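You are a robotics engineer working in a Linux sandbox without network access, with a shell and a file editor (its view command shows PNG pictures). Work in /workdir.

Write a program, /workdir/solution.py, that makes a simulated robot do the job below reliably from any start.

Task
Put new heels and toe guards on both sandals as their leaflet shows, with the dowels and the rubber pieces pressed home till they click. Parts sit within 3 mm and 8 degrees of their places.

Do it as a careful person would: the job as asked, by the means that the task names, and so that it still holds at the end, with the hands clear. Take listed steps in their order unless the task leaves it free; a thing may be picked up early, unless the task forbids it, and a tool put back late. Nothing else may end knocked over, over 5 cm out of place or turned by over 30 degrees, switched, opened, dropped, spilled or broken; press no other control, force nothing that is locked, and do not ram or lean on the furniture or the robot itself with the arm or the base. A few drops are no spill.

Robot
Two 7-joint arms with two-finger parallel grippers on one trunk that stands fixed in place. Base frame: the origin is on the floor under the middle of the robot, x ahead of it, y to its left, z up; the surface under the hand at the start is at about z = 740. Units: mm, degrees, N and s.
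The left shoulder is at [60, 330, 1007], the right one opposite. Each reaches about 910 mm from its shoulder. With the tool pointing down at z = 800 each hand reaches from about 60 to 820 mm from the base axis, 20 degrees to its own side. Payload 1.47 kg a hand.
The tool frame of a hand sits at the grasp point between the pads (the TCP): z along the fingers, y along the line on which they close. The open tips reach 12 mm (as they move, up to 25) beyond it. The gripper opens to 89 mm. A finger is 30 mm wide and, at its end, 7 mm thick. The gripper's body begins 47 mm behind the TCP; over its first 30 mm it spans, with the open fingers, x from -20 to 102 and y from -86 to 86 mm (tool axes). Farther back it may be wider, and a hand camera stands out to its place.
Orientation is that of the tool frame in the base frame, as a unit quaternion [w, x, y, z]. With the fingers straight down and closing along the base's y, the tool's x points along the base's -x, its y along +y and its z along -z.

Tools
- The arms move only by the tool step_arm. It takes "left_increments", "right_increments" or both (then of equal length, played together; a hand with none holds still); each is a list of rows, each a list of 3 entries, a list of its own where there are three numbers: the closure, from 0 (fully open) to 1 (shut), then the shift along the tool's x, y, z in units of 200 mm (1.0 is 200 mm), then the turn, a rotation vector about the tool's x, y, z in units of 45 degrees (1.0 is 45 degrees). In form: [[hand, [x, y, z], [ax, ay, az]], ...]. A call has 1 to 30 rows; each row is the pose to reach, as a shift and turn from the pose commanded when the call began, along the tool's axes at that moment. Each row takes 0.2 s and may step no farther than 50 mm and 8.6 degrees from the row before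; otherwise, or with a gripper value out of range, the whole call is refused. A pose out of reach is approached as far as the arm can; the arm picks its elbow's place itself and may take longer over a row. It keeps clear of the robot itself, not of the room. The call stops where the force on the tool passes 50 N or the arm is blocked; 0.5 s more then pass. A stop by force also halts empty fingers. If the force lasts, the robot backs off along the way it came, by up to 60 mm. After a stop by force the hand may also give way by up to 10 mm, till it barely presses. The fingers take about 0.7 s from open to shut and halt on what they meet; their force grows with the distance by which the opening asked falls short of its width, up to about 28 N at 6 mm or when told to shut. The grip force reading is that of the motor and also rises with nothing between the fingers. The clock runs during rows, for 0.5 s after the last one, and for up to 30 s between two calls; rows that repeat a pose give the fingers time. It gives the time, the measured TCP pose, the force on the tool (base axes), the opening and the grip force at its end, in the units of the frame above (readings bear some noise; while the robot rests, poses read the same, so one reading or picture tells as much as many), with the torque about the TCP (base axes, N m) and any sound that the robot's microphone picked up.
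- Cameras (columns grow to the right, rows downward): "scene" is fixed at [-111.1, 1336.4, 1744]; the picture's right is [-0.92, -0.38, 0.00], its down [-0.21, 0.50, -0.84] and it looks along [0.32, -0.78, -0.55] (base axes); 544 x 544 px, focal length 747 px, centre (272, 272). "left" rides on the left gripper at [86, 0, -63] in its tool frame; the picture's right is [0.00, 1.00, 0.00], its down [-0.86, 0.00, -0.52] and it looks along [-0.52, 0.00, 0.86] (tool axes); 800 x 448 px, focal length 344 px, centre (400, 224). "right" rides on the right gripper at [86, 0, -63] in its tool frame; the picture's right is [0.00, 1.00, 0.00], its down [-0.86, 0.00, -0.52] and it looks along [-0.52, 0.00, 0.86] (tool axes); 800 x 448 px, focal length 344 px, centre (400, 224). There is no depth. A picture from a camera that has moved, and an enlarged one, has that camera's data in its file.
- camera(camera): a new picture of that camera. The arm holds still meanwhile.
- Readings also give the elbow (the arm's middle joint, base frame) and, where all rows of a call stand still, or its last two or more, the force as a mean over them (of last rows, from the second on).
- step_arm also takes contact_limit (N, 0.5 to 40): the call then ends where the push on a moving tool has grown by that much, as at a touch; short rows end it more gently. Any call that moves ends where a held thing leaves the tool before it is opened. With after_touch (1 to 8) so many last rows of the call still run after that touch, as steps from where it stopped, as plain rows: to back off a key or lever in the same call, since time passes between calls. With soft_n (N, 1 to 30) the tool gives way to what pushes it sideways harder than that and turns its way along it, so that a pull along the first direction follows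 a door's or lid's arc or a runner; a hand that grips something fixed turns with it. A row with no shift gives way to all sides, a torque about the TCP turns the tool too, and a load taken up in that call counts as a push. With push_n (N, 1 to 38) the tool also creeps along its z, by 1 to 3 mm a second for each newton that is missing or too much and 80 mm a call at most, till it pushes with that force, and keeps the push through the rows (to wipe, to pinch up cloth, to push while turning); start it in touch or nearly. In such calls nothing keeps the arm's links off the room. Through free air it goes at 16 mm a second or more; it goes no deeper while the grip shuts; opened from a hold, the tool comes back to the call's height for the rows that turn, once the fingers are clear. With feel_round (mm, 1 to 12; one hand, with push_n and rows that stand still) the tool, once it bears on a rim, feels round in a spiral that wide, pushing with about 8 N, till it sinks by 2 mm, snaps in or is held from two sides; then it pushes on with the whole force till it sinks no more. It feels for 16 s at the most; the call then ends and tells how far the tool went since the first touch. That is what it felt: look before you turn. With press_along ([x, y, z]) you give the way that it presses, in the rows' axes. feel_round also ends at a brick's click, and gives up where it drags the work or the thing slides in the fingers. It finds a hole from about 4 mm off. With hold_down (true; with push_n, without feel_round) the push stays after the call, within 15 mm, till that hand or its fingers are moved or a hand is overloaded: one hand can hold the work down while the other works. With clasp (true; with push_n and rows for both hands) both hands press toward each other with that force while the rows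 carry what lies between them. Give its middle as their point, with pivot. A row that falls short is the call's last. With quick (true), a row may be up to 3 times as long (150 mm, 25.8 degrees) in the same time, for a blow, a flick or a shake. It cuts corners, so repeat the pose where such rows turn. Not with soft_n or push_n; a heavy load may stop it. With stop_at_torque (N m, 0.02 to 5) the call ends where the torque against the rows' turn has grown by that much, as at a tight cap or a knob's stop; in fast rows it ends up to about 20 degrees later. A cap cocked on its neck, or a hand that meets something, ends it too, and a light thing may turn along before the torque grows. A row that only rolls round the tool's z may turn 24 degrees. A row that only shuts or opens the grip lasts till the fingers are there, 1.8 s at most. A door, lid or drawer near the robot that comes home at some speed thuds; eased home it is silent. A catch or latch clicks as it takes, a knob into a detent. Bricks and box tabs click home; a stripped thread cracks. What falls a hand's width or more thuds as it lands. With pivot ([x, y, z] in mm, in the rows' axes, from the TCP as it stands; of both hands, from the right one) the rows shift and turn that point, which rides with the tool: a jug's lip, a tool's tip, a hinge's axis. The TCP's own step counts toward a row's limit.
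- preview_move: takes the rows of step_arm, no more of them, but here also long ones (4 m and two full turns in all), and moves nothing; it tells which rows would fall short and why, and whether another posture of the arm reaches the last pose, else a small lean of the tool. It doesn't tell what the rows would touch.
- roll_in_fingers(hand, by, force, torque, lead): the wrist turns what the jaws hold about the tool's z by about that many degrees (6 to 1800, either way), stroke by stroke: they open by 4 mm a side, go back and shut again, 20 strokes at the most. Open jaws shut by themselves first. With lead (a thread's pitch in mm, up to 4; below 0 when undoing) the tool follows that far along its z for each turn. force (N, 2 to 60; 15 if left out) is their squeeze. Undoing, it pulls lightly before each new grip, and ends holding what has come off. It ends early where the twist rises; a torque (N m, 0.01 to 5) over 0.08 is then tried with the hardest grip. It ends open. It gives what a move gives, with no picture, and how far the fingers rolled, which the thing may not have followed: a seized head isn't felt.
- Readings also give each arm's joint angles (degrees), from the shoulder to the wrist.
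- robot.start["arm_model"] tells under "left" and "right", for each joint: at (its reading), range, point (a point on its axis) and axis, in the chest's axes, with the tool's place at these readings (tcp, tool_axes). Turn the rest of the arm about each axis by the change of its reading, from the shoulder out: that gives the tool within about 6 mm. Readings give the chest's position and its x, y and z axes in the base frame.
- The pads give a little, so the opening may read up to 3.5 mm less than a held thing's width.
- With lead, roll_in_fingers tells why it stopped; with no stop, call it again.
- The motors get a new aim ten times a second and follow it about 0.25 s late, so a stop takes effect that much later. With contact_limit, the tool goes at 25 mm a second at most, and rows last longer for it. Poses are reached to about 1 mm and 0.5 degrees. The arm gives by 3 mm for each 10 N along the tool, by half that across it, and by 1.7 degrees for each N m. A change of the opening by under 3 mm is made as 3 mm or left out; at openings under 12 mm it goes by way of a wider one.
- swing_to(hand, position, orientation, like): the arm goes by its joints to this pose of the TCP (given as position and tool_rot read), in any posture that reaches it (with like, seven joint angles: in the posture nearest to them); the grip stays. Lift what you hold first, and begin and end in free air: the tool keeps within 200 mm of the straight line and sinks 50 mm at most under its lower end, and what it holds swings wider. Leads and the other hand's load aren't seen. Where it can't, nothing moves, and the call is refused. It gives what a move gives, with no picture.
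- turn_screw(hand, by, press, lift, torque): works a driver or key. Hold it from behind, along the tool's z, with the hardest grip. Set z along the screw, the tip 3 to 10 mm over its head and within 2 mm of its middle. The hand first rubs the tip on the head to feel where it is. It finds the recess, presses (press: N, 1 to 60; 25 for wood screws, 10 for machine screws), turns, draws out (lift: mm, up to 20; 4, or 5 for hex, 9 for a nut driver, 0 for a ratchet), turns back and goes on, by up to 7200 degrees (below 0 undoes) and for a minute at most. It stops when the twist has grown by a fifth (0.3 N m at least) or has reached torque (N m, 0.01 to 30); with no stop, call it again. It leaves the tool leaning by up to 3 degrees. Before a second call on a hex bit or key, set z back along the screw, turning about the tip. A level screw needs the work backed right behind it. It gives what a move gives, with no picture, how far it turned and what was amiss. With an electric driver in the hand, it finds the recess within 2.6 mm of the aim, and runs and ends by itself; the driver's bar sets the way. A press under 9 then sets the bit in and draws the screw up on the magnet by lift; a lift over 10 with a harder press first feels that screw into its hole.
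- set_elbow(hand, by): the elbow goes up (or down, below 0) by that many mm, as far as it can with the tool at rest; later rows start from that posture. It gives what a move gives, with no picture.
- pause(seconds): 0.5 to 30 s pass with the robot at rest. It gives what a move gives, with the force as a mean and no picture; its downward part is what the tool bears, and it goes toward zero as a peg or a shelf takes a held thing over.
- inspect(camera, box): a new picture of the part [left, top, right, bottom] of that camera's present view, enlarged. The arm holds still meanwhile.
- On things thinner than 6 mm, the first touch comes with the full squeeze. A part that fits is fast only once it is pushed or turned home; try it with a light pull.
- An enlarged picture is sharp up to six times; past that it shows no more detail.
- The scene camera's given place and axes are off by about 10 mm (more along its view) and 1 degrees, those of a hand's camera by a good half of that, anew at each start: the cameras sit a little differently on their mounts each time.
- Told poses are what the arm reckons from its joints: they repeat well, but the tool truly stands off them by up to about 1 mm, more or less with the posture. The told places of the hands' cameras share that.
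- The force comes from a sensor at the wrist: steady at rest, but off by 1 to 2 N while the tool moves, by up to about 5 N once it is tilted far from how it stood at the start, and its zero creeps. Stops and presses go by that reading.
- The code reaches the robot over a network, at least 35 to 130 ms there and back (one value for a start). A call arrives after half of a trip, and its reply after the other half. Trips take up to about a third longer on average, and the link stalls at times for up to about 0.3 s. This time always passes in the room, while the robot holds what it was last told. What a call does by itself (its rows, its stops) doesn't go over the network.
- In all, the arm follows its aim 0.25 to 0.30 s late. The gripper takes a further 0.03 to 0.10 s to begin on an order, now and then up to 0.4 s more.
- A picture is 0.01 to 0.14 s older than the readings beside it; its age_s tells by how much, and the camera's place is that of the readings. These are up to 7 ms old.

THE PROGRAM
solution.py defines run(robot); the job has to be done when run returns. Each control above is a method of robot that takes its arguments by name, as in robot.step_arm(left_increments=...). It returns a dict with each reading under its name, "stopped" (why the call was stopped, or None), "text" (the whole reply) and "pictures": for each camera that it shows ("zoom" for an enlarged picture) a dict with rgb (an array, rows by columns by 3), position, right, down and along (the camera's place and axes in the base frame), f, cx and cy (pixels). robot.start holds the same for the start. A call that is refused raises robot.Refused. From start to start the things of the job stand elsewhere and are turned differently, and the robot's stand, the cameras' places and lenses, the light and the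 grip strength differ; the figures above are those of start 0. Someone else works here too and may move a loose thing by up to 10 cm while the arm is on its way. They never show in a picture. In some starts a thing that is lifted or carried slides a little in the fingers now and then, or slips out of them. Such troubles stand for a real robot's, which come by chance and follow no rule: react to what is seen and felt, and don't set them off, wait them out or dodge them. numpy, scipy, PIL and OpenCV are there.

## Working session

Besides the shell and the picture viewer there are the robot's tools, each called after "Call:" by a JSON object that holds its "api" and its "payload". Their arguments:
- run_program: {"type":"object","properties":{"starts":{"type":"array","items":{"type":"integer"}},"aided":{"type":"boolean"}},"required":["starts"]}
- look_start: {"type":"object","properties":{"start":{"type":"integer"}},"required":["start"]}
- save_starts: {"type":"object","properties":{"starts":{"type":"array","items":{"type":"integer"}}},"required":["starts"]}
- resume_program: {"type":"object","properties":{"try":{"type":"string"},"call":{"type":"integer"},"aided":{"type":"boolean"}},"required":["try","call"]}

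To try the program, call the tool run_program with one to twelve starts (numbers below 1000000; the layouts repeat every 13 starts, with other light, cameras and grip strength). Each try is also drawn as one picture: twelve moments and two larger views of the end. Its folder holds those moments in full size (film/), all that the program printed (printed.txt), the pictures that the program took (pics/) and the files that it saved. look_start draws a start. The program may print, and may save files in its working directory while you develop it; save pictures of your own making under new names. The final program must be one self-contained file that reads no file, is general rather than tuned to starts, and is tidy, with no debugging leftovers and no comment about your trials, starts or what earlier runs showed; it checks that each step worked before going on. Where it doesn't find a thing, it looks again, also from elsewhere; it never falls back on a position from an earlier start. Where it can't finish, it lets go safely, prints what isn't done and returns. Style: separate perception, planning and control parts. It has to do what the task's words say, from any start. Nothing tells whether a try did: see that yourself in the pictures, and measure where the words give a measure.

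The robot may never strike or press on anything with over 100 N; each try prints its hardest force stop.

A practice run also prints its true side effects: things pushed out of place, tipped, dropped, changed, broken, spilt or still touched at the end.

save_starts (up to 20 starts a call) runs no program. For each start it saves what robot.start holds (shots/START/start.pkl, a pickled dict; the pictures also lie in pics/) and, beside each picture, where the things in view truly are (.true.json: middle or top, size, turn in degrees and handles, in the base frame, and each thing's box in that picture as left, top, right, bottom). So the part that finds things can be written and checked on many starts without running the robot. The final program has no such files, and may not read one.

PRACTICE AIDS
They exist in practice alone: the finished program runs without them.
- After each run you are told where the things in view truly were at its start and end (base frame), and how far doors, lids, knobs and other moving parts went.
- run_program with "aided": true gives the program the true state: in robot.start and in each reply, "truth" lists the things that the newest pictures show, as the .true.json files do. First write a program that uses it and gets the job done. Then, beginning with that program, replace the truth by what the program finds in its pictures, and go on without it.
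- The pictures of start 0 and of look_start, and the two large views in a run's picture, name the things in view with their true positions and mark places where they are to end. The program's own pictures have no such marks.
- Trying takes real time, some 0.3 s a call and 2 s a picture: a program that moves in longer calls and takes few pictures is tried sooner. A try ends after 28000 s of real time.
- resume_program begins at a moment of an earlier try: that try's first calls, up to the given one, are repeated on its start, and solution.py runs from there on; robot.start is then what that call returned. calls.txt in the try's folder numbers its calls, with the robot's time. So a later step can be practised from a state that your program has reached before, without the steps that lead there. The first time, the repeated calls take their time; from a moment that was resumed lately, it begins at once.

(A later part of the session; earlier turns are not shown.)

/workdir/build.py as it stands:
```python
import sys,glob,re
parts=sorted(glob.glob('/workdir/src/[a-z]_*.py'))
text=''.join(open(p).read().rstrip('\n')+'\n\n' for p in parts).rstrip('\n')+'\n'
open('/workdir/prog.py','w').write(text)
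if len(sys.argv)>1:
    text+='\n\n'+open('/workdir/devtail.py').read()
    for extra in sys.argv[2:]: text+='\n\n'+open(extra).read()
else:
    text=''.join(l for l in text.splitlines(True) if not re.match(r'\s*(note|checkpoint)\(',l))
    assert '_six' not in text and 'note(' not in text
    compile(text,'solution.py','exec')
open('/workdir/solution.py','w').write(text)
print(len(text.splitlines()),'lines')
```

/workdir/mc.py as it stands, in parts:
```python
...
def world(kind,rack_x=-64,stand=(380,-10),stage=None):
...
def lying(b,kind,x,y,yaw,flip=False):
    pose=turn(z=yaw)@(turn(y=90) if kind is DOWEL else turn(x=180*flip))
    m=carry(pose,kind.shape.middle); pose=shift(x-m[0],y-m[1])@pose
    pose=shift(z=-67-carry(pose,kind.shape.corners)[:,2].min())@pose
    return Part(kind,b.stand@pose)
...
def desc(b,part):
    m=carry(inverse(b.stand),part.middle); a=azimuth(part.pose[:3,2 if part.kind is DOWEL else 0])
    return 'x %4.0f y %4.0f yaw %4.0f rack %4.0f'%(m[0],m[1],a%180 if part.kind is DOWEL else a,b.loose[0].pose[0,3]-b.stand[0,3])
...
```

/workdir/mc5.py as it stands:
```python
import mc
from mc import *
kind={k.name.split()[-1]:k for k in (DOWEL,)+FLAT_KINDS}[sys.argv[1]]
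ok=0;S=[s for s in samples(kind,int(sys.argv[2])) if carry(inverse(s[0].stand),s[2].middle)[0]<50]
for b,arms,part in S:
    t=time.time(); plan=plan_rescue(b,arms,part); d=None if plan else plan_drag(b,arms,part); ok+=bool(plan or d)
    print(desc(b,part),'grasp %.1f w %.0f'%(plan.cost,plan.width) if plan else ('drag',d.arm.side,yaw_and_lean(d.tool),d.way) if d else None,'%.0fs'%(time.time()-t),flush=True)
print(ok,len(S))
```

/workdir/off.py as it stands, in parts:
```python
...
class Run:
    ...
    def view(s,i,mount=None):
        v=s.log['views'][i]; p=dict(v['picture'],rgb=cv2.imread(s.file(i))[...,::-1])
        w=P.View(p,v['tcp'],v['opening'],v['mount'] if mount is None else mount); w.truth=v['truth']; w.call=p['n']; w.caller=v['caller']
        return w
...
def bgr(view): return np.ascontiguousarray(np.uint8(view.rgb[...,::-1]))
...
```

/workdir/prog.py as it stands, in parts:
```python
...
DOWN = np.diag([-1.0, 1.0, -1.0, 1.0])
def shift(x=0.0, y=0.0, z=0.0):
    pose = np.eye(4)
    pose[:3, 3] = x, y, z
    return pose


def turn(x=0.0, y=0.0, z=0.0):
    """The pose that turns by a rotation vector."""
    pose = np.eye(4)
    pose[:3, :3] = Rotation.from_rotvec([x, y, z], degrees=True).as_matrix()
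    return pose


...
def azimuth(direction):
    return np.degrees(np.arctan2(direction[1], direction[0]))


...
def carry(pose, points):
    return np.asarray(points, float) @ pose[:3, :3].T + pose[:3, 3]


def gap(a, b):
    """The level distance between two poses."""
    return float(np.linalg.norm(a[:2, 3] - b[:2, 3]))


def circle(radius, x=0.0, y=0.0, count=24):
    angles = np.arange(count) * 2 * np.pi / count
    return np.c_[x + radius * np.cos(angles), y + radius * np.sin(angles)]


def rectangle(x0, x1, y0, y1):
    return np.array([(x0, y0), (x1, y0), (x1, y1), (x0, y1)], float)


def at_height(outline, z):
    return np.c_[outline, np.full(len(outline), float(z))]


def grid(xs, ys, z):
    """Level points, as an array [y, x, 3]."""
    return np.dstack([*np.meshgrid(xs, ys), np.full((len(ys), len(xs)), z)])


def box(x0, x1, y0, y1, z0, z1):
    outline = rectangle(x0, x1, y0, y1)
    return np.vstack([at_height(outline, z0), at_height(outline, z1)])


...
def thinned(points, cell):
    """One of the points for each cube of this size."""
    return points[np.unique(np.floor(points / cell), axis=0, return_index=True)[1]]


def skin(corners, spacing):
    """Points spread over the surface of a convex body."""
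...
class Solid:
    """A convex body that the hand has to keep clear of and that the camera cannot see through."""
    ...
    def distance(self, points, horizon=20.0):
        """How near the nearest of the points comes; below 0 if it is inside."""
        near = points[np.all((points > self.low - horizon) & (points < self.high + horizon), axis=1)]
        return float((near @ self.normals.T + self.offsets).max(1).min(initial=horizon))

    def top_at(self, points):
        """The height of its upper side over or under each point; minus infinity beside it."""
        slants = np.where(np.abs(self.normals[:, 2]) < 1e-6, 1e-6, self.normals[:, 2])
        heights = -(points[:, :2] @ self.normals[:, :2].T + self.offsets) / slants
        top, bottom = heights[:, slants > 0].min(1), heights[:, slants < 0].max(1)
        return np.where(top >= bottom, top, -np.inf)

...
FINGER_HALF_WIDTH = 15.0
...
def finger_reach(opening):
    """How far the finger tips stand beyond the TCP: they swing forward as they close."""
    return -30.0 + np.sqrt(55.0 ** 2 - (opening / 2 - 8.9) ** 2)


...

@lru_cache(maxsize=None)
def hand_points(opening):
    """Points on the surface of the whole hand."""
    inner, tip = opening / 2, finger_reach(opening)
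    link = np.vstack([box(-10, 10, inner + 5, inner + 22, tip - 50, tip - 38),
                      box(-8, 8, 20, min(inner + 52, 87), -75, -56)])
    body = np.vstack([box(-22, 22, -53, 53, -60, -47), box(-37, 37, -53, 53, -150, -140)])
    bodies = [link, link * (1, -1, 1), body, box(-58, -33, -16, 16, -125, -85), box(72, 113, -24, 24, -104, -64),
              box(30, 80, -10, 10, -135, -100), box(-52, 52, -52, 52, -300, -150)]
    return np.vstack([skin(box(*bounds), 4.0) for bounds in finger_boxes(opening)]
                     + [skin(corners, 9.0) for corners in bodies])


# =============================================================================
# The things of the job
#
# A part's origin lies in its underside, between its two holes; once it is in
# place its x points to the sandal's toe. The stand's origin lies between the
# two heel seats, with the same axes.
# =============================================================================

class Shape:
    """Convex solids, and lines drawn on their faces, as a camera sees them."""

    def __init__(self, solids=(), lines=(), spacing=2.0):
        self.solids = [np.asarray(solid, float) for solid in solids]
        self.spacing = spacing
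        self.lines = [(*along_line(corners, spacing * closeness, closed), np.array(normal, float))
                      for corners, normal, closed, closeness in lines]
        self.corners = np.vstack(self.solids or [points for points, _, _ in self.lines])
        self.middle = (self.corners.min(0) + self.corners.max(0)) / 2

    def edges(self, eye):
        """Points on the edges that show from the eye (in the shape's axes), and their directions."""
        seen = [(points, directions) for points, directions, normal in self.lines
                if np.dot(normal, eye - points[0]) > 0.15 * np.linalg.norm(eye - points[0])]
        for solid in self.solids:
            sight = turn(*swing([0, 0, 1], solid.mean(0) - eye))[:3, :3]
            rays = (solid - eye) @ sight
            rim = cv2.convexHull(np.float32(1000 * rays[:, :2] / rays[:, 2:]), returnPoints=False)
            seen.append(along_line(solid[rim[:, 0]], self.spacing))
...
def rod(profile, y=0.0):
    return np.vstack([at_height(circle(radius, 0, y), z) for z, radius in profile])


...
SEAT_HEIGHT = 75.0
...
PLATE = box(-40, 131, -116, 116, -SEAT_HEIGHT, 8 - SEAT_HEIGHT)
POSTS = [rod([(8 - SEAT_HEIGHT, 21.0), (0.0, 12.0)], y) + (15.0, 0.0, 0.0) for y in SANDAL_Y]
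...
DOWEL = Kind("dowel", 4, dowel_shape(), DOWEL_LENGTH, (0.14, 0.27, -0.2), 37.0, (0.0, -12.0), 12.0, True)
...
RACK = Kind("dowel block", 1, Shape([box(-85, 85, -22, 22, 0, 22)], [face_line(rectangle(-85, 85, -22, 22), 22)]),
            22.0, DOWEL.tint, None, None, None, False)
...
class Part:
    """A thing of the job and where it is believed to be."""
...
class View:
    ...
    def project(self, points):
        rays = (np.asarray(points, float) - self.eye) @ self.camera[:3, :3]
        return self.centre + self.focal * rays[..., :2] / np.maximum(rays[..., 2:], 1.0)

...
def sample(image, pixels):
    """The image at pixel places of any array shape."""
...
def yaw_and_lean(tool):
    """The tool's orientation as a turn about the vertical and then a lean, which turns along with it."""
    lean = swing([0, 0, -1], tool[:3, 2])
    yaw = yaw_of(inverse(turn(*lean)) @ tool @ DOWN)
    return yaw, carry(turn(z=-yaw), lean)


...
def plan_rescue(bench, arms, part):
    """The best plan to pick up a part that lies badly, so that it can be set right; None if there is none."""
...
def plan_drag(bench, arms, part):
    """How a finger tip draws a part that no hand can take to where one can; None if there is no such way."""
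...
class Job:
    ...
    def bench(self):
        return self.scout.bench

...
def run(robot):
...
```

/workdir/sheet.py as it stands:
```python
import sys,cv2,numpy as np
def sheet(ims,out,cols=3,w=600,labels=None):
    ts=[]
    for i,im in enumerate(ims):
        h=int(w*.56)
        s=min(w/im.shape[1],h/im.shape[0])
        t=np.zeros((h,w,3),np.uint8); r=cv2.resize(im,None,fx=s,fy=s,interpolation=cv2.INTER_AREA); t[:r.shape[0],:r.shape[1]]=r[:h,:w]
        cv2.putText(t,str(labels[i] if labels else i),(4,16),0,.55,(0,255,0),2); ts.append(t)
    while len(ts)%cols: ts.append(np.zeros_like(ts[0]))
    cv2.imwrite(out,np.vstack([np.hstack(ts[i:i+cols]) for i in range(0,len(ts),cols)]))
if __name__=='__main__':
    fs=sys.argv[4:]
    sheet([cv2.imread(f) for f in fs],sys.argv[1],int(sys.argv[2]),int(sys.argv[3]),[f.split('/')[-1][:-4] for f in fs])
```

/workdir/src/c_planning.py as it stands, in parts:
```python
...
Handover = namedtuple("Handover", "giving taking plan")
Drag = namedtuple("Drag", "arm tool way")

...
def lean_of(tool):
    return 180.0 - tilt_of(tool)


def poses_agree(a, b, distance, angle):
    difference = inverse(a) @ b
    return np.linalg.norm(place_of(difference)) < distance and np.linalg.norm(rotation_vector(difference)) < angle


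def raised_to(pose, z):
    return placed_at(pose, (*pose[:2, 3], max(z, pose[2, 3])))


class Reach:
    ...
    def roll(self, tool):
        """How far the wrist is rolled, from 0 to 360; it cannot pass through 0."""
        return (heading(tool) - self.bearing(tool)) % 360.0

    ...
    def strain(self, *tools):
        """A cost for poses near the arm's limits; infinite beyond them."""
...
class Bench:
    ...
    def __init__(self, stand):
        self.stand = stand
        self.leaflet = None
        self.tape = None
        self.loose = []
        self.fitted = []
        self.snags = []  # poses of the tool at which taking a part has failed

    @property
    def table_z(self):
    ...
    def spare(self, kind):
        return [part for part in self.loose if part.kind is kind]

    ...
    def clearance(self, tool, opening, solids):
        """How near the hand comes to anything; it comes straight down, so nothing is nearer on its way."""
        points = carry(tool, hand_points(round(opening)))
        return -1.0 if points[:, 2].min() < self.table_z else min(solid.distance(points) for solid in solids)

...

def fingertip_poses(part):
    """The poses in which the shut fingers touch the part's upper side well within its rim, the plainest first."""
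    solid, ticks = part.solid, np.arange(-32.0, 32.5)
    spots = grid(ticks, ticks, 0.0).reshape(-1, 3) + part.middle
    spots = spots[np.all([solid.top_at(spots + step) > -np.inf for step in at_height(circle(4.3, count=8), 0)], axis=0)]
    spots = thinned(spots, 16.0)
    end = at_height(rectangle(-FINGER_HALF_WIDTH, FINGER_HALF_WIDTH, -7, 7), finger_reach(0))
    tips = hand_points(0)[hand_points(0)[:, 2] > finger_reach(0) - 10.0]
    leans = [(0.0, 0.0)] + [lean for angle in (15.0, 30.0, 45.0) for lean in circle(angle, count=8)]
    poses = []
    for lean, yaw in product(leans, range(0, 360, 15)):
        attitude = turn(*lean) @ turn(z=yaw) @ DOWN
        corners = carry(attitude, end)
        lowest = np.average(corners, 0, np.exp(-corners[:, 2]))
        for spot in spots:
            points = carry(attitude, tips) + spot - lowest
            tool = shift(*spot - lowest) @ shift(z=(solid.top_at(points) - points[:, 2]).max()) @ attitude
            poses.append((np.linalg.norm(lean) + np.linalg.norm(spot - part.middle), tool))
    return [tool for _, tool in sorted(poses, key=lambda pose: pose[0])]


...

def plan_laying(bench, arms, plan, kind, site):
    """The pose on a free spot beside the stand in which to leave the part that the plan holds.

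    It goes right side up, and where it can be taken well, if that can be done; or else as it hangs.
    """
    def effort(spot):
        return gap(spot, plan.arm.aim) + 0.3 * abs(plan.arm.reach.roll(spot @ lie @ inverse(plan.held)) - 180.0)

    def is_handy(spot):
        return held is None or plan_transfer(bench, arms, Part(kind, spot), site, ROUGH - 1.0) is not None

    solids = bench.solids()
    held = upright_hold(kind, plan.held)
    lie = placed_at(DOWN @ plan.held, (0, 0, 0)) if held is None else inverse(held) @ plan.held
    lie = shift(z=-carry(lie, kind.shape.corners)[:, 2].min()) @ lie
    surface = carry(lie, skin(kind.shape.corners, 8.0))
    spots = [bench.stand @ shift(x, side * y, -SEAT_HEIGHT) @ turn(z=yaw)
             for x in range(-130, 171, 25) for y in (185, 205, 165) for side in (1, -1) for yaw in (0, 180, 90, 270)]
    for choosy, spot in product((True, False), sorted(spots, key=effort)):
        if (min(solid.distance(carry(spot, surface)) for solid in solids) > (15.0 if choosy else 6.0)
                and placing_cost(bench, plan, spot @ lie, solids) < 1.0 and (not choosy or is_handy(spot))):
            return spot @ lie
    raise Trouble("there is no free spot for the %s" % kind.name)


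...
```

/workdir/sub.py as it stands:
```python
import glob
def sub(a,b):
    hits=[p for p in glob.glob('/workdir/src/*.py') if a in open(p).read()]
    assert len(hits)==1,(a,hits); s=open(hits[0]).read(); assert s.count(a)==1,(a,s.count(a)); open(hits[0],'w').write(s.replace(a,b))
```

Call:
{"api": "run_program", "payload": {"starts": [1,4,5,6,7,8,9,10], "aided": true}}

```text
start 1: the program ran to its end; ended at 203 s after 99 calls; force stops 0; side effects: sd dowel3 on the floor; picture: runs/031_start1/film.png
truly, at the start (base frame, mm): heel lift middle [409.0, 157.0, 744.0], turned -111.0 degrees; heel block middle [502.0, 147.0, 755.0], turned -82.0 degrees; heel lift middle [414.0, 245.0, 744.0], turned 16.0 degrees; heel block middle [649.0, 150.0, 755.0], turned 63.0 degrees; dowel middle [379.0, 59.0, 773.0], turned -104.0 degrees; dowel middle [368.0, 15.0, 773.0], turned -104.0 degrees; heel tip middle [541.0, -199.0, 745.0], turned -105.0 degrees; toe guard middle [427.0, -142.0, 745.0], turned -93.0 degrees; dowel middle [357.0, -28.0, 773.0], turned -104.0 degrees; dowel middle [346.0, -72.0, 773.0], turned -104.0 degrees; heel tip middle [662.0, -207.0, 745.0], turned 156.0 degrees; toe guard middle [462.0, -232.0, 745.0], turned 86.0 degrees; dowel block middle [362.0, -7.0, 751.0], turned -104.0 degrees; battery pack middle [400.0, 350.0, 751.0], turned -90.0 degrees; phone middle [510.0, 350.0, 779.0], turned -90.0 degrees; foam cover middle [580.0, 315.0, 766.0], turned -90.0 degrees
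truly, at the end (base frame, mm): heel lift middle [409.0, 157.0, 744.0], turned -111.0 degrees; heel block middle [502.0, 147.0, 755.0], turned -82.0 degrees; heel lift middle [414.0, 245.0, 744.0], turned 16.0 degrees; heel block middle [649.0, 150.0, 755.0], turned 63.0 degrees; dowel middle [480.0, 54.0, 843.0], turned -91.0 degrees; dowel middle [454.0, 0.0, 755.0], turned 126.0 degrees; heel tip middle [541.0, -199.0, 745.0], turned -105.0 degrees; toe guard middle [427.0, -142.0, 745.0], turned -93.0 degrees; dowel middle [480.0, -66.0, 843.0], turned -91.0 degrees; heel tip middle [662.0, -207.0, 745.0], turned 156.0 degrees; toe guard middle [462.0, -232.0, 745.0], turned 86.0 degrees; dowel block middle [362.0, -6.0, 751.0], turned -104.0 degrees; sandal leaflet middle [824.0, 25.0, 873.0], turned -87.0 degrees; foam cover middle [580.0, 315.0, 766.0], turned -90.0 degrees; upper pole middle [650.0, 305.0, 781.0], turned -90.0 degrees; phone middle [510.0, 350.0, 779.0], turned -90.0 degrees
calls 99 real 200

start 4: the program ran to its end; ended at 199 s after 98 calls; force stops 0; side effects: none; picture: runs/031_start4/film.png
truly, at the start (base frame, mm): heel lift middle [293.0, 190.0, 744.0], turned -168.0 degrees; heel block middle [314.0, 276.0, 755.0], turned -95.0 degrees; heel lift middle [392.0, 253.0, 744.0], turned -90.0 degrees; heel block middle [493.0, 219.0, 755.0], turned -14.0 degrees; dowel middle [294.0, 97.0, 773.0], turned -86.0 degrees; dowel middle [298.0, 52.0, 773.0], turned -86.0 degrees; heel tip middle [381.0, -164.0, 745.0], turned 6.0 degrees; toe guard middle [276.0, -119.0, 745.0], turned -1.0 degrees; dowel middle [301.0, 7.0, 773.0], turned -86.0 degrees; dowel middle [305.0, -38.0, 773.0], turned -86.0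 degrees; heel tip middle [469.0, -132.0, 745.0], turned 152.0 degrees; toe guard middle [378.0, -94.0, 745.0], turned 44.0 degrees; dowel block middle [299.0, 29.0, 751.0], turned -86.0 degrees; foam cover middle [480.0, 365.0, 766.0], turned -90.0 degrees; phone middle [410.0, 400.0, 779.0], turned -90.0 degrees; upper pole middle [550.0, 355.0, 781.0], turned -90.0 degrees
truly, at the end (base frame, mm): heel lift middle [293.0, 190.0, 744.0], turned -168.0 degrees; heel block middle [314.0, 276.0, 755.0], turned -95.0 degrees; heel lift middle [392.0, 253.0, 744.0], turned -90.0 degrees; heel block middle [493.0, 219.0, 755.0], turned -14.0 degrees; dowel middle [380.0, 104.0, 843.0], turned -92.0 degrees; dowel middle [420.0, 31.0, 755.0], turned -111.0 degrees; heel tip middle [381.0, -164.0, 745.0], turned 6.0 degrees; toe guard middle [276.0, -119.0, 745.0], turned -1.0 degrees; dowel middle [364.0, 50.0, 755.0], turned -2.0 degrees; dowel middle [378.0, 168.0, 751.0], turned 38.0 degrees; heel tip middle [469.0, -132.0, 745.0], turned 152.0 degrees; toe guard middle [378.0, -94.0, 745.0], turned 44.0 degrees; dowel block middle [299.0, 29.0, 751.0], turned -86.0 degrees; sandal leaflet middle [706.0, 98.0, 873.0], turned -91.0 degrees; foam cover middle [480.0, 365.0, 766.0], turned -90.0 degrees; upper pole middle [550.0, 355.0, 781.0], turned -90.0 degrees
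calls 98 real 210

start 5: the program ran to its end; ended at 206 s after 108 calls; force stops 0; side effects: none; picture: runs/031_start5/film.png
truly, at the start (base frame, mm): heel lift middle [274.0, 200.0, 744.0], turned 146.0 degrees; heel block middle [434.0, 188.0, 755.0], turned -91.0 degrees; heel lift middle [359.0, 160.0, 744.0], turned -89.0 degrees; heel block middle [573.0, 168.0, 755.0], turned -13.0 degrees; dowel middle [240.0, 63.0, 773.0], turned -94.0 degrees; dowel middle [237.0, 18.0, 773.0], turned -94.0 degrees; heel tip middle [403.0, -169.0, 745.0], turned -63.0 degrees; toe guard middle [251.0, -148.0, 745.0], turned 101.0 degrees; dowel middle [234.0, -27.0, 773.0], turned -94.0 degrees; dowel middle [231.0, -72.0, 773.0], turned -94.0 degrees; heel tip middle [566.0, -180.0, 745.0], turned -26.0 degrees; toe guard middle [323.0, -146.0, 745.0], turned -2.0 degrees; phone middle [410.0, 350.0, 779.0], turned -90.0 degrees; dowel block middle [235.0, -5.0, 751.0], turned -94.0 degrees; foam cover middle [480.0, 315.0, 766.0], turned -90.0 degrees; battery pack middle [300.0, 350.0, 751.0], turned -90.0 degrees
truly, at the end (base frame, mm): heel lift middle [274.0, 200.0, 744.0], turned 146.0 degrees; heel block middle [434.0, 188.0, 755.0], turned -91.0 degrees; heel lift middle [359.0, 160.0, 744.0], turned -89.0 degrees; heel block middle [573.0, 168.0, 755.0], turned -13.0 degrees; dowel middle [392.0, 166.0, 748.0], turned 179.0 degrees; dowel middle [379.0, -4.0, 755.0], turned 175.0 degrees; heel tip middle [403.0, -169.0, 745.0], turned -63.0 degrees; toe guard middle [251.0, -148.0, 745.0], turned 101.0 degrees; dowel middle [380.0, -66.0, 843.0], turned -89.0 degrees; dowel middle [396.0, 132.0, 745.0], turned -25.0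 degrees; heel tip middle [566.0, -180.0, 745.0], turned -26.0 degrees; toe guard middle [323.0, -146.0, 745.0], turned -2.0 degrees; dowel block middle [235.0, -5.0, 751.0], turned -94.0 degrees; sandal leaflet middle [730.0, 53.0, 873.0], turned -92.0 degrees; foam cover middle [480.0, 315.0, 766.0], turned -90.0 degrees; phone middle [410.0, 350.0, 779.0], turned -90.0 degrees
calls 108 real 201

start 6: the program ran to its end; ended at 205 s after 107 calls; force stops 0; side effects: none; picture: runs/031_start6/film.png
truly, at the start (base frame, mm): heel lift middle [311.0, 53.0, 744.0], turned 71.0 degrees; heel block middle [421.0, 50.0, 755.0], turned -122.0 degrees; heel lift middle [302.0, 151.0, 744.0], turned -147.0 degrees; heel block middle [509.0, 54.0, 755.0], turned -85.0 degrees; dowel middle [281.0, -21.0, 773.0], turned -78.0 degrees; dowel middle [291.0, -65.0, 773.0], turned -78.0 degrees; heel tip middle [431.0, -300.0, 745.0], turned -149.0 degrees; toe guard middle [290.0, -293.0, 745.0], turned -155.0 degrees; dowel middle [300.0, -109.0, 773.0], turned -78.0 degrees; dowel middle [310.0, -153.0, 773.0], turned -78.0 degrees; heel tip middle [529.0, -291.0, 745.0], turned -140.0 degrees; toe guard middle [358.0, -264.0, 745.0], turned -91.0 degrees; dowel block middle [296.0, -87.0, 751.0], turned -78.0 degrees; phone middle [410.0, 250.0, 779.0], turned -90.0 degrees; foam cover middle [480.0, 215.0, 766.0], turned -90.0 degrees; upper pole middle [550.0, 205.0, 781.0], turned -90.0 degrees
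truly, at the end (base frame, mm): heel lift middle [311.0, 53.0, 744.0], turned 71.0 degrees; heel block middle [421.0, 50.0, 755.0], turned -122.0 degrees; heel lift middle [302.0, 151.0, 744.0], turned -147.0 degrees; heel block middle [509.0, 54.0, 755.0], turned -85.0 degrees; dowel middle [380.0, -46.0, 843.0], turned -91.0 degrees; dowel middle [361.0, -111.0, 755.0], turned -168.0 degrees; heel tip middle [431.0, -300.0, 745.0], turned -149.0 degrees; toe guard middle [290.0, -293.0, 745.0], turned -155.0 degrees; dowel middle [380.0, -166.0, 843.0], turned -90.0 degrees; dowel middle [380.0, 35.0, 745.0], turned 178.0 degrees; heel tip middle [529.0, -291.0, 745.0], turned -140.0 degrees; toe guard middle [358.0, -264.0, 745.0], turned -91.0 degrees; dowel block middle [295.0, -87.0, 751.0], turned -78.0 degrees; sandal leaflet middle [700.0, -45.0, 873.0], turned -89.0 degrees; foam cover middle [480.0, 215.0, 766.0], turned -90.0 degrees; upper pole middle [550.0, 205.0, 781.0], turned -90.0 degrees
calls 107 real 210

start 7: the program ran to its end; ended at 198 s after 100 calls; force stops 0; side effects: sd dowel0 on the floor; picture: runs/031_start7/film.png
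truly, at the start (base frame, mm): heel lift middle [288.0, 195.0, 744.0], turned -5.0 degrees; heel block middle [599.0, 174.0, 755.0], turned 64.0 degrees; heel lift middle [413.0, 206.0, 744.0], turned -115.0 degrees; heel block middle [623.0, 266.0, 755.0], turned -161.0 degrees; dowel middle [338.0, 109.0, 773.0], turned -92.0 degrees; dowel middle [337.0, 64.0, 773.0], turned -92.0 degrees; heel tip middle [444.0, -113.0, 745.0], turned 6.0 degrees; toe guard middle [362.0, -167.0, 745.0], turned -1.0 degrees; dowel middle [335.0, 19.0, 773.0], turned -92.0 degrees; dowel middle [334.0, -26.0, 773.0], turned -92.0 degrees; heel tip middle [562.0, -160.0, 745.0], turned 62.0 degrees; toe guard middle [290.0, -88.0, 745.0], turned -87.0 degrees; dowel block middle [336.0, 42.0, 751.0], turned -92.0 degrees; phone middle [460.0, 400.0, 779.0], turned -90.0 degrees; battery pack middle [350.0, 400.0, 751.0], turned -90.0 degrees; foam cover middle [530.0, 365.0, 766.0], turned -90.0 degrees
truly, at the end (base frame, mm): heel lift middle [288.0, 195.0, 744.0], turned -5.0 degrees; heel block middle [599.0, 174.0, 755.0], turned 64.0 degrees; heel lift middle [413.0, 206.0, 744.0], turned -115.0 degrees; heel block middle [623.0, 266.0, 755.0], turned -161.0 degrees; dowel middle [429.0, 33.0, 755.0], turned 176.0 degrees; heel tip middle [444.0, -113.0, 745.0], turned 6.0 degrees; toe guard middle [362.0, -167.0, 745.0], turned -1.0 degrees; dowel middle [431.0, -16.0, 843.0], turned -90.0 degrees; dowel middle [431.0, 162.0, 754.0], turned 11.0 degrees; heel tip middle [562.0, -160.0, 745.0], turned 62.0 degrees; toe guard middle [290.0, -88.0, 745.0], turned -87.0 degrees; dowel block middle [336.0, 42.0, 751.0], turned -92.0 degrees; sandal leaflet middle [784.0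, 40.0, 873.0], turned -90.0 degrees; foam cover middle [530.0, 365.0, 766.0], turned -90.0 degrees; upper pole middle [600.0, 355.0, 781.0], turned -90.0 degrees; phone middle [460.0, 400.0, 779.0], turned -90.0 degrees
calls 100 real 202

start 8: the program ran to its end; ended at 208 s after 110 calls; force stops 0; side effects: none; picture: runs/031_start8/film.png
truly, at the start (base frame, mm): heel lift middle [297.0, 138.0, 744.0], turned 92.0 degrees; heel block middle [447.0, 193.0, 755.0], turned 112.0 degrees; heel lift middle [327.0, 247.0, 744.0], turned -177.0 degrees; heel block middle [546.0, 137.0, 755.0], turned 129.0 degrees; dowel middle [288.0, 52.0, 773.0], turned -97.0 degrees; dowel middle [283.0, 7.0, 773.0], turned -97.0 degrees; heel tip middle [627.0, -229.0, 745.0], turned 98.0 degrees; toe guard middle [448.0, -182.0, 745.0], turned 40.0 degrees; dowel middle [277.0, -38.0, 773.0], turned -97.0 degrees; dowel middle [271.0, -82.0, 773.0], turned -97.0 degrees; heel tip middle [532.0, -148.0, 745.0], turned -117.0 degrees; toe guard middle [551.0, -219.0, 745.0], turned -169.0 degrees; foam cover middle [480.0, 315.0, 766.0], turned -90.0 degrees; phone middle [410.0, 350.0, 779.0], turned -90.0 degrees; upper pole middle [550.0, 305.0, 781.0], turned -90.0 degrees; microphone middle [480.0, 395.0, 786.0], turned -90.0 degrees
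truly, at the end (base frame, mm): heel lift middle [297.0, 138.0, 744.0], turned 92.0 degrees; heel block middle [447.0, 193.0, 755.0], turned 112.0 degrees; heel lift middle [327.0, 247.0, 744.0], turned -177.0 degrees; heel block middle [546.0, 137.0, 755.0], turned 129.0 degrees; dowel middle [403.0, -3.0, 755.0], turned -26.0 degrees; dowel middle [352.0, -6.0, 755.0], turned 127.0 degrees; heel tip middle [627.0, -229.0, 745.0], turned 98.0 degrees; toe guard middle [448.0, -182.0, 745.0], turned 40.0 degrees; dowel middle [409.0, -23.0, 756.0], turned 162.0 degrees; dowel middle [380.0, 60.0, 831.0], turned -90.0 degrees; heel tip middle [532.0, -148.0, 745.0], turned -117.0 degrees; toe guard middle [551.0, -219.0, 745.0], turned -169.0 degrees; dowel block middle [280.0, -15.0, 751.0], turned -97.0 degrees; sandal leaflet middle [718.0, 31.0, 873.0], turned -89.0 degrees; phone middle [410.0, 350.0, 779.0], turned -90.0 degrees; ring light parts board middle [480.0, 350.0, 752.0], turned -90.0 degrees
calls 110 real 209

start 9: the program ran to its end; ended at 207 s after 111 calls; force stops 0; side effects: none; picture: runs/031_start9/film.png
truly, at the start (base frame, mm): heel lift middle [301.0, 238.0, 744.0], turned 65.0 degrees; heel block middle [263.0, 154.0, 755.0], turned -77.0 degrees; heel lift middle [349.0, 148.0, 744.0], turned -135.0 degrees; heel block middle [453.0, 181.0, 755.0], turned -29.0 degrees; dowel middle [274.0, 65.0, 773.0], turned -89.0 degrees; dowel middle [275.0, 20.0, 773.0], turned -89.0 degrees; heel tip middle [457.0, -218.0, 745.0], turned -25.0 degrees; toe guard middle [242.0, -155.0, 745.0], turned 36.0 degrees; dowel middle [276.0, -25.0, 773.0], turned -89.0 degrees; dowel middle [277.0, -70.0, 773.0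], turned -89.0 degrees; heel tip middle [543.0, -191.0, 745.0], turned 16.0 degrees; toe guard middle [327.0, -185.0, 745.0], turned -174.0 degrees; phone middle [410.0, 350.0, 779.0], turned -90.0 degrees; dowel block middle [276.0, -2.0, 751.0], turned -89.0 degrees; foam cover middle [480.0, 315.0, 766.0], turned -90.0 degrees; battery pack middle [300.0, 350.0, 751.0], turned -90.0 degrees
truly, at the end (base frame, mm): heel lift middle [301.0, 238.0, 744.0], turned 65.0 degrees; heel block middle [263.0, 154.0, 755.0], turned -77.0 degrees; heel lift middle [349.0, 148.0, 744.0], turned -135.0 degrees; heel block middle [453.0, 181.0, 755.0], turned -29.0 degrees; dowel middle [376.0, -59.0, 755.0], turned -40.0 degrees; dowel middle [347.0, -41.0, 755.0], turned 69.0 degrees; heel tip middle [457.0, -218.0, 745.0], turned -25.0 degrees; toe guard middle [242.0, -155.0, 745.0], turned 36.0 degrees; dowel middle [303.0, -18.0, 745.0], turned -179.0 degrees; dowel middle [380.0, 61.0, 831.0], turned -90.0 degrees; heel tip middle [543.0, -191.0, 745.0], turned 16.0 degrees; toe guard middle [327.0, -185.0, 745.0], turned -174.0 degrees; dowel block middle [275.0, -2.0, 751.0], turned -89.0 degrees; sandal leaflet middle [715.0, -4.0, 873.0], turned -87.0 degrees; foam cover middle [480.0, 315.0, 766.0], turned -90.0 degrees; phone middle [410.0, 350.0, 779.0], turned -90.0 degrees
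calls 111 real 209

start 10: the program ran to its end; ended at 183 s after 89 calls; force stops 0; side effects: none; picture: runs/031_start10/film.png
truly, at the start (base frame, mm): heel lift middle [413.0, 109.0, 744.0], turned -138.0 degrees; heel block middle [555.0, 119.0, 755.0], turned 125.0 degrees; heel lift middle [439.0, 203.0, 744.0], turned -84.0 degrees; heel block middle [708.0, 104.0, 755.0], turned 108.0 degrees; dowel middle [425.0, 7.0, 773.0], turned -90.0 degrees; dowel middle [425.0, -38.0, 773.0], turned -90.0 degrees; heel tip middle [685.0, -199.0, 745.0], turned 52.0 degrees; toe guard middle [426.0, -190.0, 745.0], turned -149.0 degrees; dowel middle [425.0, -83.0, 773.0], turned -90.0 degrees; dowel middle [425.0, -128.0, 773.0], turned -90.0 degrees; heel tip middle [638.0, -284.0, 745.0], turned 40.0 degrees; toe guard middle [512.0, -253.0, 745.0], turned -149.0 degrees; dowel block middle [425.0, -60.0, 751.0], turned -90.0 degrees; battery pack middle [450.0, 300.0, 751.0], turned -90.0 degrees; phone middle [560.0, 300.0, 779.0], turned -90.0 degrees; foam cover middle [630.0, 265.0, 766.0], turned -90.0 degrees
truly, at the end (base frame, mm): heel lift middle [413.0, 109.0, 744.0], turned -138.0 degrees; heel block middle [555.0, 119.0, 755.0], turned 125.0 degrees; heel lift middle [439.0, 203.0, 744.0], turned -84.0 degrees; heel block middle [708.0, 104.0, 755.0], turned 108.0 degrees; dowel middle [530.0, 4.0, 843.0], turned -79.0 degrees; dowel middle [551.0, -65.0, 755.0], turned -173.0 degrees; heel tip middle [685.0, -199.0, 745.0], turned 52.0 degrees; toe guard middle [426.0, -190.0, 745.0], turned -149.0 degrees; dowel middle [419.0, -95.0, 767.0], turned 3.0 degrees; dowel middle [496.0, -65.0, 755.0], turned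 -75.0 degrees; heel tip middle [638.0, -284.0, 745.0], turned 40.0 degrees; toe guard middle [512.0, -253.0, 745.0], turned -149.0 degrees; dowel block middle [425.0, -60.0, 751.0], turned -90.0 degrees; sandal leaflet middle [884.0, -60.0, 873.0], turned -90.0 degrees; foam cover middle [630.0, 265.0, 766.0], turned -90.0 degrees; upper pole middle [700.0, 255.0, 781.0], turned -90.0 degrees
it left the fingers
calls 89 real 194
```

```bash
cd /workdir; grep -h LANDED runs/031*/trace.txt | head -3 | cut -c1-500; python3 - <<'E'
from off import *
fs=[]
for s in (1,4,5,6,7,8,9,10):
    r=Run('031_start%d'%s); v=r.view(r.n-2); im=bgr(v)
    st=np.array({1:(480,-10),4:(380,40),5:(380,-10),6:(380,-110),7:(430,40),8:(380,-10),9:(380,-10),10:(530,-60)}[s]+(750,))
    pl=P.grid(np.arange(-130,90,.55),np.arange(-130,130,.55),0)+st
    w=np.uint8(P.sample(v.rgb,v.project(pl)))[...,::-1]; fs.append(np.ascontiguousarray(w.transpose(1,0,2)[::-1,::-1]))
cv2.imwrite('/tmp/o.png',np.vstack([np.hstack(fs[:4]),np.hstack(fs[4:])]))
E
```

```text
LANDED 71.0 [[507.0, -403.0, -730.0], [-720.0, 903.0, -727.0]] [{'name': 'dowel', 'centre': [987.0, -412.0, 10.0], 'size': [10.0, 10.0, 56.0], 'yaw': 25.0, 'tilt': 100, 'foot_top_z': [-1.0, 22.0]}]
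LANDED -71.0 [[-124.0, 1512.0, -735.0]] [{'name': 'dowel', 'centre': [354.0, 1502.0, 5.0], 'size': [10.0, 10.0, 56.0], 'yaw': -24.0, 'tilt': 90, 'foot_top_z': [-1.0, 11.0]}]
LANDED -49.0 [[-26.0, 10.0, 15.0]] [{'name': 'dowel', 'centre': [454.0, 0.0, 755.0], 'size': [10.0, 10.0, 56.0], 'yaw': 126.0, 'tilt': 90, 'foot_top_z': [749.0, 761.0]}]
```

View /tmp/o.png

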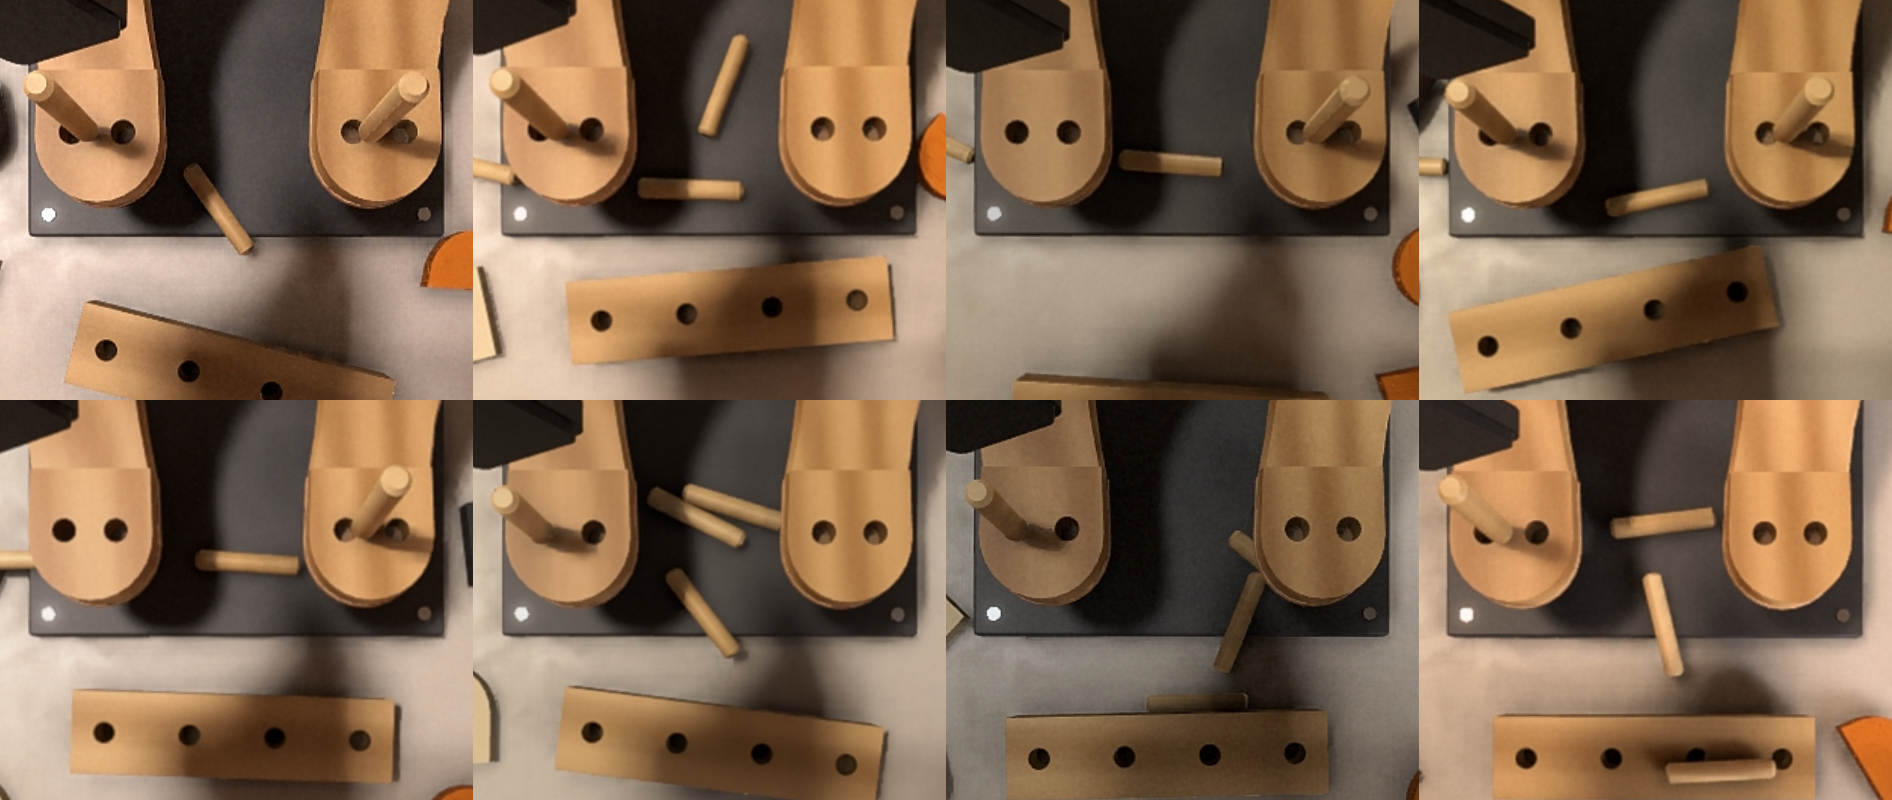

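```bash
cd /workdir; python3 - <<'E'
from sub import sub
sub('PLATE = box(-40, 131, -116, 116, -SEAT_HEIGHT, 8 - SEAT_HEIGHT)','PLATE = box(-40, 131, -116, 116, -SEAT_HEIGHT, 10 - SEAT_HEIGHT)')
sub('rod([(8 - SEAT_HEIGHT, 21.0)','rod([(10 - SEAT_HEIGHT, 21.0)')
E
grep -n "PLATE" src/*.py; python3 build.py dev; sed -i 's/shift(z=-67-carry/shift(z=-65-carry/' mc.py; cat > mc6.py <<'E'
from mc import *
R=[(-26,10,36,-118,480),(40,-9,159,-81,380),(-16,10,88,-81,380),(-1,6,85,-144,380),(-19,-1,102,-84,380),(-1,-7,86,-94,430),(1,122,101,-94,430),(23,7,64,-100,380),(-28,4,37,-100,380),(29,-13,72,-100,380),(-4,-49,50,-105,380),(-33,-31,159,-105,380),(21,-5,97,-105,530),(-34,-5,15,-105,530),(-23,-19,104,-64,380),(-7,8,60,-64,380)]
for x,y,yaw,rack,sx in R[int(sys.argv[1])::2]:
    out=[]
    for stage in (0,3):
        b,arms=world(DOWEL,rack,(sx,-10),stage); part=lying(b,DOWEL,x,y,yaw); b.loose.append(part)
        t=time.time(); plan=plan_rescue(b,arms,part); d=None if plan else plan_drag(b,arms,part)
        out.append('grasp %.1f w %.0f'%(plan.cost,plan.width) if plan else ('drag',d.arm.side,yaw_and_lean(d.tool),d.way) if d else None)
    print(desc(b,part),*out,'%.0fs'%(time.time()-t),flush=True)
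E
cat > both.sh <<'E'
(timeout 570 python3 $1 0 $2 > /tmp/d.txt 2>&1 &  timeout 570 python3 $1 1 $2 > /tmp/l.txt 2>&1; wait); cat /tmp/d.txt /tmp/l.txt | sed 's/np.float64//g; s/array//g; s/\(\.[0-9]\)[0-9]*/\1/g; s/  */ /g'
E
bash both.sh mc6.py
```

```text
src/a_geometry.py:331:PLATE = box(-40, 131, -116, 116, -SEAT_HEIGHT, 10 - SEAT_HEIGHT)
src/a_geometry.py:333:STAND_SOLIDS = [PLATE] + [solid for y in SANDAL_Y for solid in sandal_solids(y)]
src/c_planning.py:147:        rests = [Solid(carry(self.stand, PLATE))] + [part.solid for part in self.loose]
src/c_planning.py:376:    barriers = [Solid(carry(bench.stand, body)) for body in POSTS + [PLATE]] + [other.solid for other in bench.loose]
2432 lines
x -26 y 10 yaw 36 rack -118 grasp 14.7 w 10 ('drag', 'left', ((29.9), ([0., 0., 0.])), ([-20.2, -14.7, 0. ])) 123s
x -16 y 10 yaw 88 rack -81 grasp 5.2 w 10 grasp 5.2 w 10 1s
x -19 y -1 yaw 102 rack -84 grasp 5.2 w 10 grasp 5.2 w 10 1s
x 1 y 122 yaw 101 rack -94 grasp 4.9 w 10 grasp 4.9 w 10 1s
x -28 y 4 yaw 37 rack -100 grasp 16.4 w 10 grasp 16.7 w 10 2s
x -4 y -49 yaw 50 rack -105 None None 9s
x 21 y -5 yaw 97 rack -105 grasp 11.7 w 10 grasp 11.7 w 10 11s
x -23 y -19 yaw 104 rack -64 None None 18s
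x 40 y -9 yaw 159 rack -81 ('drag', 'left', ((89.9), ([-15., -0., 0.])), ([-51.3, 19.7, 0. ])) ('drag', 'left', ((89.9), ([-15., -0., 0.])), ([-51.3, 19.7, 0. ])) 20s
x -1 y 6 yaw 85 rack -144 grasp 6.3 w 10 grasp 10.9 w 10 57s
x -1 y -7 yaw 86 rack -94 grasp 5.4 w 10 grasp 5.4 w 10 1s
x 23 y 7 yaw 64 rack -100 None None 16s
x 29 y -13 yaw 72 rack -100 None None 9s
x -33 y -31 yaw 159 rack -105 grasp 5.5 w 10 grasp 5.5 w 10 1s
x -34 y -5 yaw 15 rack -105 grasp 6.4 w 10 grasp 6.4 w 10 1s
x -7 y 8 yaw 60 rack -64 grasp 8.0 w 10 grasp 11.7 w 10 22s
```

```bash
cd /workdir; python3 - <<'E'
from sub import sub
s=open('src/c_planning.py').read()
a=s.index('def fingertip_poses'); b=s.index('def plan_laying')
new='''@lru_cache(maxsize=None)
def fingertip_poses():
    """Poses of the shut hand, the upright ones first, with the middle of its lowest face or edge at the origin."""
    end = at_height(rectangle(-FINGER_HALF_WIDTH, FINGER_HALF_WIDTH, -7, 7), finger_reach(0))
    leans = [(0.0, 0.0)] + [lean for angle in (12.0, 24.0, 36.0, 48.0) for lean in circle(angle, count=12)]
    poses = [turn(*lean) @ turn(z=yaw) @ DOWN for lean, yaw in product(leans, range(0, 360, 15))]
    return [shift(*-np.average(carry(pose, end), 0, np.exp(-carry(pose, end)[:, 2]))) @ pose for pose in poses]


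def touch_from_above(tool, solid):
    """The pose, straight over or under this one, in which the shut fingers touch the solid."""
    points = hand_points(0)
    tips = carry(tool, points[points[:, 2] > finger_reach(0) - 12.0])
    return shift(z=(solid.top_at(tips) - tips[:, 2]).max(initial=-1000.0)) @ tool


def pinning_poses(thing):
    """The poses in which the finger tips press on a thing near its middle and well within its rim."""
    solid, ticks = thing.solid, np.arange(-26.0, 26.5)
    spots = grid(ticks, ticks, 0.0).reshape(-1, 3) + thing.middle
    spots = spots[np.all([solid.top_at(spots + step) > -np.inf for step in at_height(circle(4.3, count=8), 0)], axis=0)]
    spots = sorted(thinned(spots, 18.0), key=lambda spot: np.linalg.norm(spot - thing.middle))
    return [touch_from_above(shift(*spot) @ pose, solid) for pose in fingertip_poses() for spot in spots]


def rolling_poses(dowel, direction):
    """The poses in which the finger tips stand close behind a lying dowel, square to the way it is to roll."""
    solid, poses = dowel.solid, []
    for pose, along, back in product(fingertip_poses(), (0.0, -9.0, 9.0), (8.0, 11.0, 15.0)):
        if abs(np.dot(pose[:3, 0], direction)) < 0.3:
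            tool = shift(*dowel.middle + along * dowel.pose[:3, 2] - back * direction) @ shift(z=-1.5) @ pose
            poses += [tool] if touch_from_above(tool, solid)[2, 3] < tool[2, 3] - 1.0 else []
    return poses


def strokes(bench, arms, thing):
    """Yields the directions in which finger tips can move a thing, each with the arms and poses that get at it."""
    def within_reach(tools):
        return [(arm, tool) for tool in tools if bench.clearance(tool, 0, solids) > 2.0
                for arm in arms if arm.reach.strain(tool, raised_to(tool, bench.travel_z)) < 1.0]

    solids, pinning = bench.solids(but=thing), None
    for angle in range(0, 360, 30):
        direction = turn(z=azimuth(thing.pose[:3, 2 if thing.kind is DOWEL else 0]) + angle)[:3, 0]
        if thing.kind is not DOWEL or angle % 180 == 0:
            pinning = within_reach(pinning_poses(thing)) if pinning is None else pinning
            yield direction, pinning
        elif 45 < angle % 180 < 135:
            yield direction, within_reach(rolling_poses(thing, direction))


def drags_of(bench, arms, thing):
    """Yields the drags by which a thing can be moved without its meeting another."""
    solids = bench.solids(but=thing)
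    barriers = [Solid(carry(bench.stand, body)) for body in POSTS + [PLATE]]
    barriers += [other.solid for other in bench.loose if other is not thing]
    surface = carry(thing.pose, skin(thing.kind.shape.corners, 4.0))
    margins = [min(barrier.distance(surface), 1.0) - 1.5 for barrier in barriers]
    for direction, touches in strokes(bench, arms, thing):
        for length in (12.0, 24.0) if thing.kind is RACK else (12.0, 24.0, 36.0, 48.0, 60.0, 72.0):
            way = length * direction
            if any(barrier.distance(surface + way) < margin for barrier, margin in zip(barriers, margins)):
                break
            touches = [(arm, tool) for arm, tool in touches if arm.reach.strain(shift(*way) @ tool) < 1.0
                       and bench.clearance(shift(*way) @ tool, 0, solids) > 2.0]
            for arm, tool in touches:
                if not any(poses_agree(tool, snag, 8.0, 20.0) for snag in bench.snags):
                    yield Drag(arm, tool, thing, way, 4.0 + 0.04 * length + 0.03 * lean_of(tool))
                    break


def plan_drag(bench, arms, part):
    """How finger tips move a part, or else the dowels' block beside it, so that a hand can take it; or None."""
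    blocks = [] if bench.rack_moved else [rack for rack in bench.spare(RACK) if gap(rack.pose, part.pose) < 130.0]
    for thing in [part] + blocks:
        options = []
        for drag in drags_of(bench, arms, thing):
            after, moved = copy(bench), Part(thing.kind, shift(*drag.way) @ thing.pose)
            after.loose = [moved if other is thing else other for other in bench.loose]
            plan = plan_rescue(after, arms, moved if thing is part else part)
            options += [drag._replace(cost=drag.cost + plan.cost)] if plan else []
        if options:
            return min(options, key=lambda drag: drag.cost)
    return None


'''
open('src/c_planning.py','w').write(s[:a]+new+s[b:])
sub('Drag = namedtuple("Drag", "arm tool way")','Drag = namedtuple("Drag", "arm tool thing way cost")')
sub('''        self.snags = []  # poses of the tool at which taking a part has failed
''','''        self.snags = []  # poses of the tool at which taking a part has failed
        self.rack_moved = False
''')
E
python3 build.py dev; sed -i "s/('drag',d.arm.side,/('drag',d.thing.kind.name,round(d.cost,1),d.arm.side,/" mc6.py mc5.py; cat > mc7.py <<'E'
from mc import *
R=[(23,7,64,-100,380),(29,-13,72,-100,380),(-4,-49,50,-105,380),(-23,-19,104,-64,380),(40,-9,159,-81,380),(-28,4,37,-100,380)]
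for x,y,yaw,rack,sx in R[int(sys.argv[1])::2]:
    b,arms=world(DOWEL,rack,(sx,-10),3); part=lying(b,DOWEL,x,y,yaw); b.loose.append(part)
    t=time.time(); print([(len(s[1])) for s in strokes(b,arms,part)],len(list(drags_of(b,arms,part))),'%.0fs'%(time.time()-t))
    t=time.time(); d=plan_drag(b,arms,part)
    print(desc(b,part),('drag',d.thing.kind.name,round(d.cost,1),d.arm.side,yaw_and_lean(d.tool),d.way) if d else None,'%.0fs'%(time.time()-t),flush=True)
E
bash both.sh mc7.py
```

```text
2472 lines
[236, 0, 2, 2, 236, 0, 19, 28] 12 52s
x 23 y 7 yaw 64 rack -100 ('drag', 'dowel', (12.4), 'left', ((105.0), ([-34.8, 9.3, 0. ])), ([-47.9, -3.3, 0. ])) 127s
[53, 0, 0, 0, 53, 2, 45, 0] 2 35s
x 29 y -13 yaw 72 rack -100 None 22s
```

```bash
cd /workdir; cat > t37.py <<'E'
from mc import *
import cProfile,pstats
b,arms=world(DOWEL,-144,(380,-10),3); part=lying(b,DOWEL,-1,6,85); b.loose.append(part)
cProfile.run('plan=plan_rescue(b,arms,part)','/tmp/p'); print(plan.cost); pstats.Stats('/tmp/p').sort_stats('cumtime').print_stats(10)
b,arms=world(DOWEL,-100,(380,-10),3); part=lying(b,DOWEL,23,7,64); b.loose.append(part)
cProfile.run('print(len(list(drags_of(b,arms,part))))','/tmp/p'); pstats.Stats('/tmp/p').sort_stats('cumtime').print_stats(14)
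E
timeout 500 python3 t37.py | grep -v "^$" | cut -c1-130
```

```text
10.872397147230338
Fri Dec 25 06:08:51 2026    /tmp/p
         2267179 function calls (2267031 primitive calls) in 66.300 seconds
   Ordered by: cumulative time
   List reduced from 188 to 10 due to restriction <10>
   ncalls  tottime  percall  cumtime  percall filename:lineno(function)
        1    0.000    0.000   66.301   66.301 {built-in method builtins.exec}
        1    0.000    0.000   66.301   66.301 <string>:1(<module>)
        1    0.014    0.014   66.301   66.301 /workdir/prog.py:1286(plan_rescue)
       52    0.200    0.004   63.453    1.220 /workdir/prog.py:1431(plan_handover)
      494    0.007    0.000    2.397    0.005 /workdir/prog.py:1229(pick_options)
14713/14565    0.013    0.000    2.125    0.000 {built-in method builtins.min}
      716    0.003    0.000    1.993    0.003 /workdir/prog.py:1126(clearance)
    10740    0.005    0.000    1.743    0.000 /workdir/prog.py:1129(<genexpr>)
    10024    0.739    0.000    1.738    0.000 /workdir/prog.py:186(distance)
12
Fri Dec 25 06:09:22 2026    /tmp/p
         3418280 function calls in 31.043 seconds
   Ordered by: cumulative time
   List reduced from 187 to 14 due to restriction <14>
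   ncalls  tottime  percall  cumtime  percall filename:lineno(function)
        1    0.000    0.000   31.043   31.043 {built-in method builtins.exec}
        1    0.000    0.000   31.043   31.043 <string>:1(<module>)
       13    0.008    0.001   31.043    2.388 /workdir/prog.py:1352(drags_of)
        9    0.001    0.000   28.969    3.219 /workdir/prog.py:1336(strokes)
    11295    0.033    0.000   27.961    0.002 /workdir/prog.py:1126(clearance)
    14372    0.038    0.000   27.610    0.002 {built-in method builtins.min}
   167715    0.059    0.000   27.292    0.000 /workdir/prog.py:1129(<genexpr>)
   156660   11.272    0.000   27.237    0.000 /workdir/prog.py:186(distance)
        7    0.009    0.001   26.247    3.750 /workdir/prog.py:1338(within_reach)
   548031   15.753    0.000   15.753    0.000 {method 'reduce' of 'numpy.ufunc' objects}
   198659    0.072    0.000    2.370    0.000 {method 'max' of 'numpy.ndarray' objects}
```

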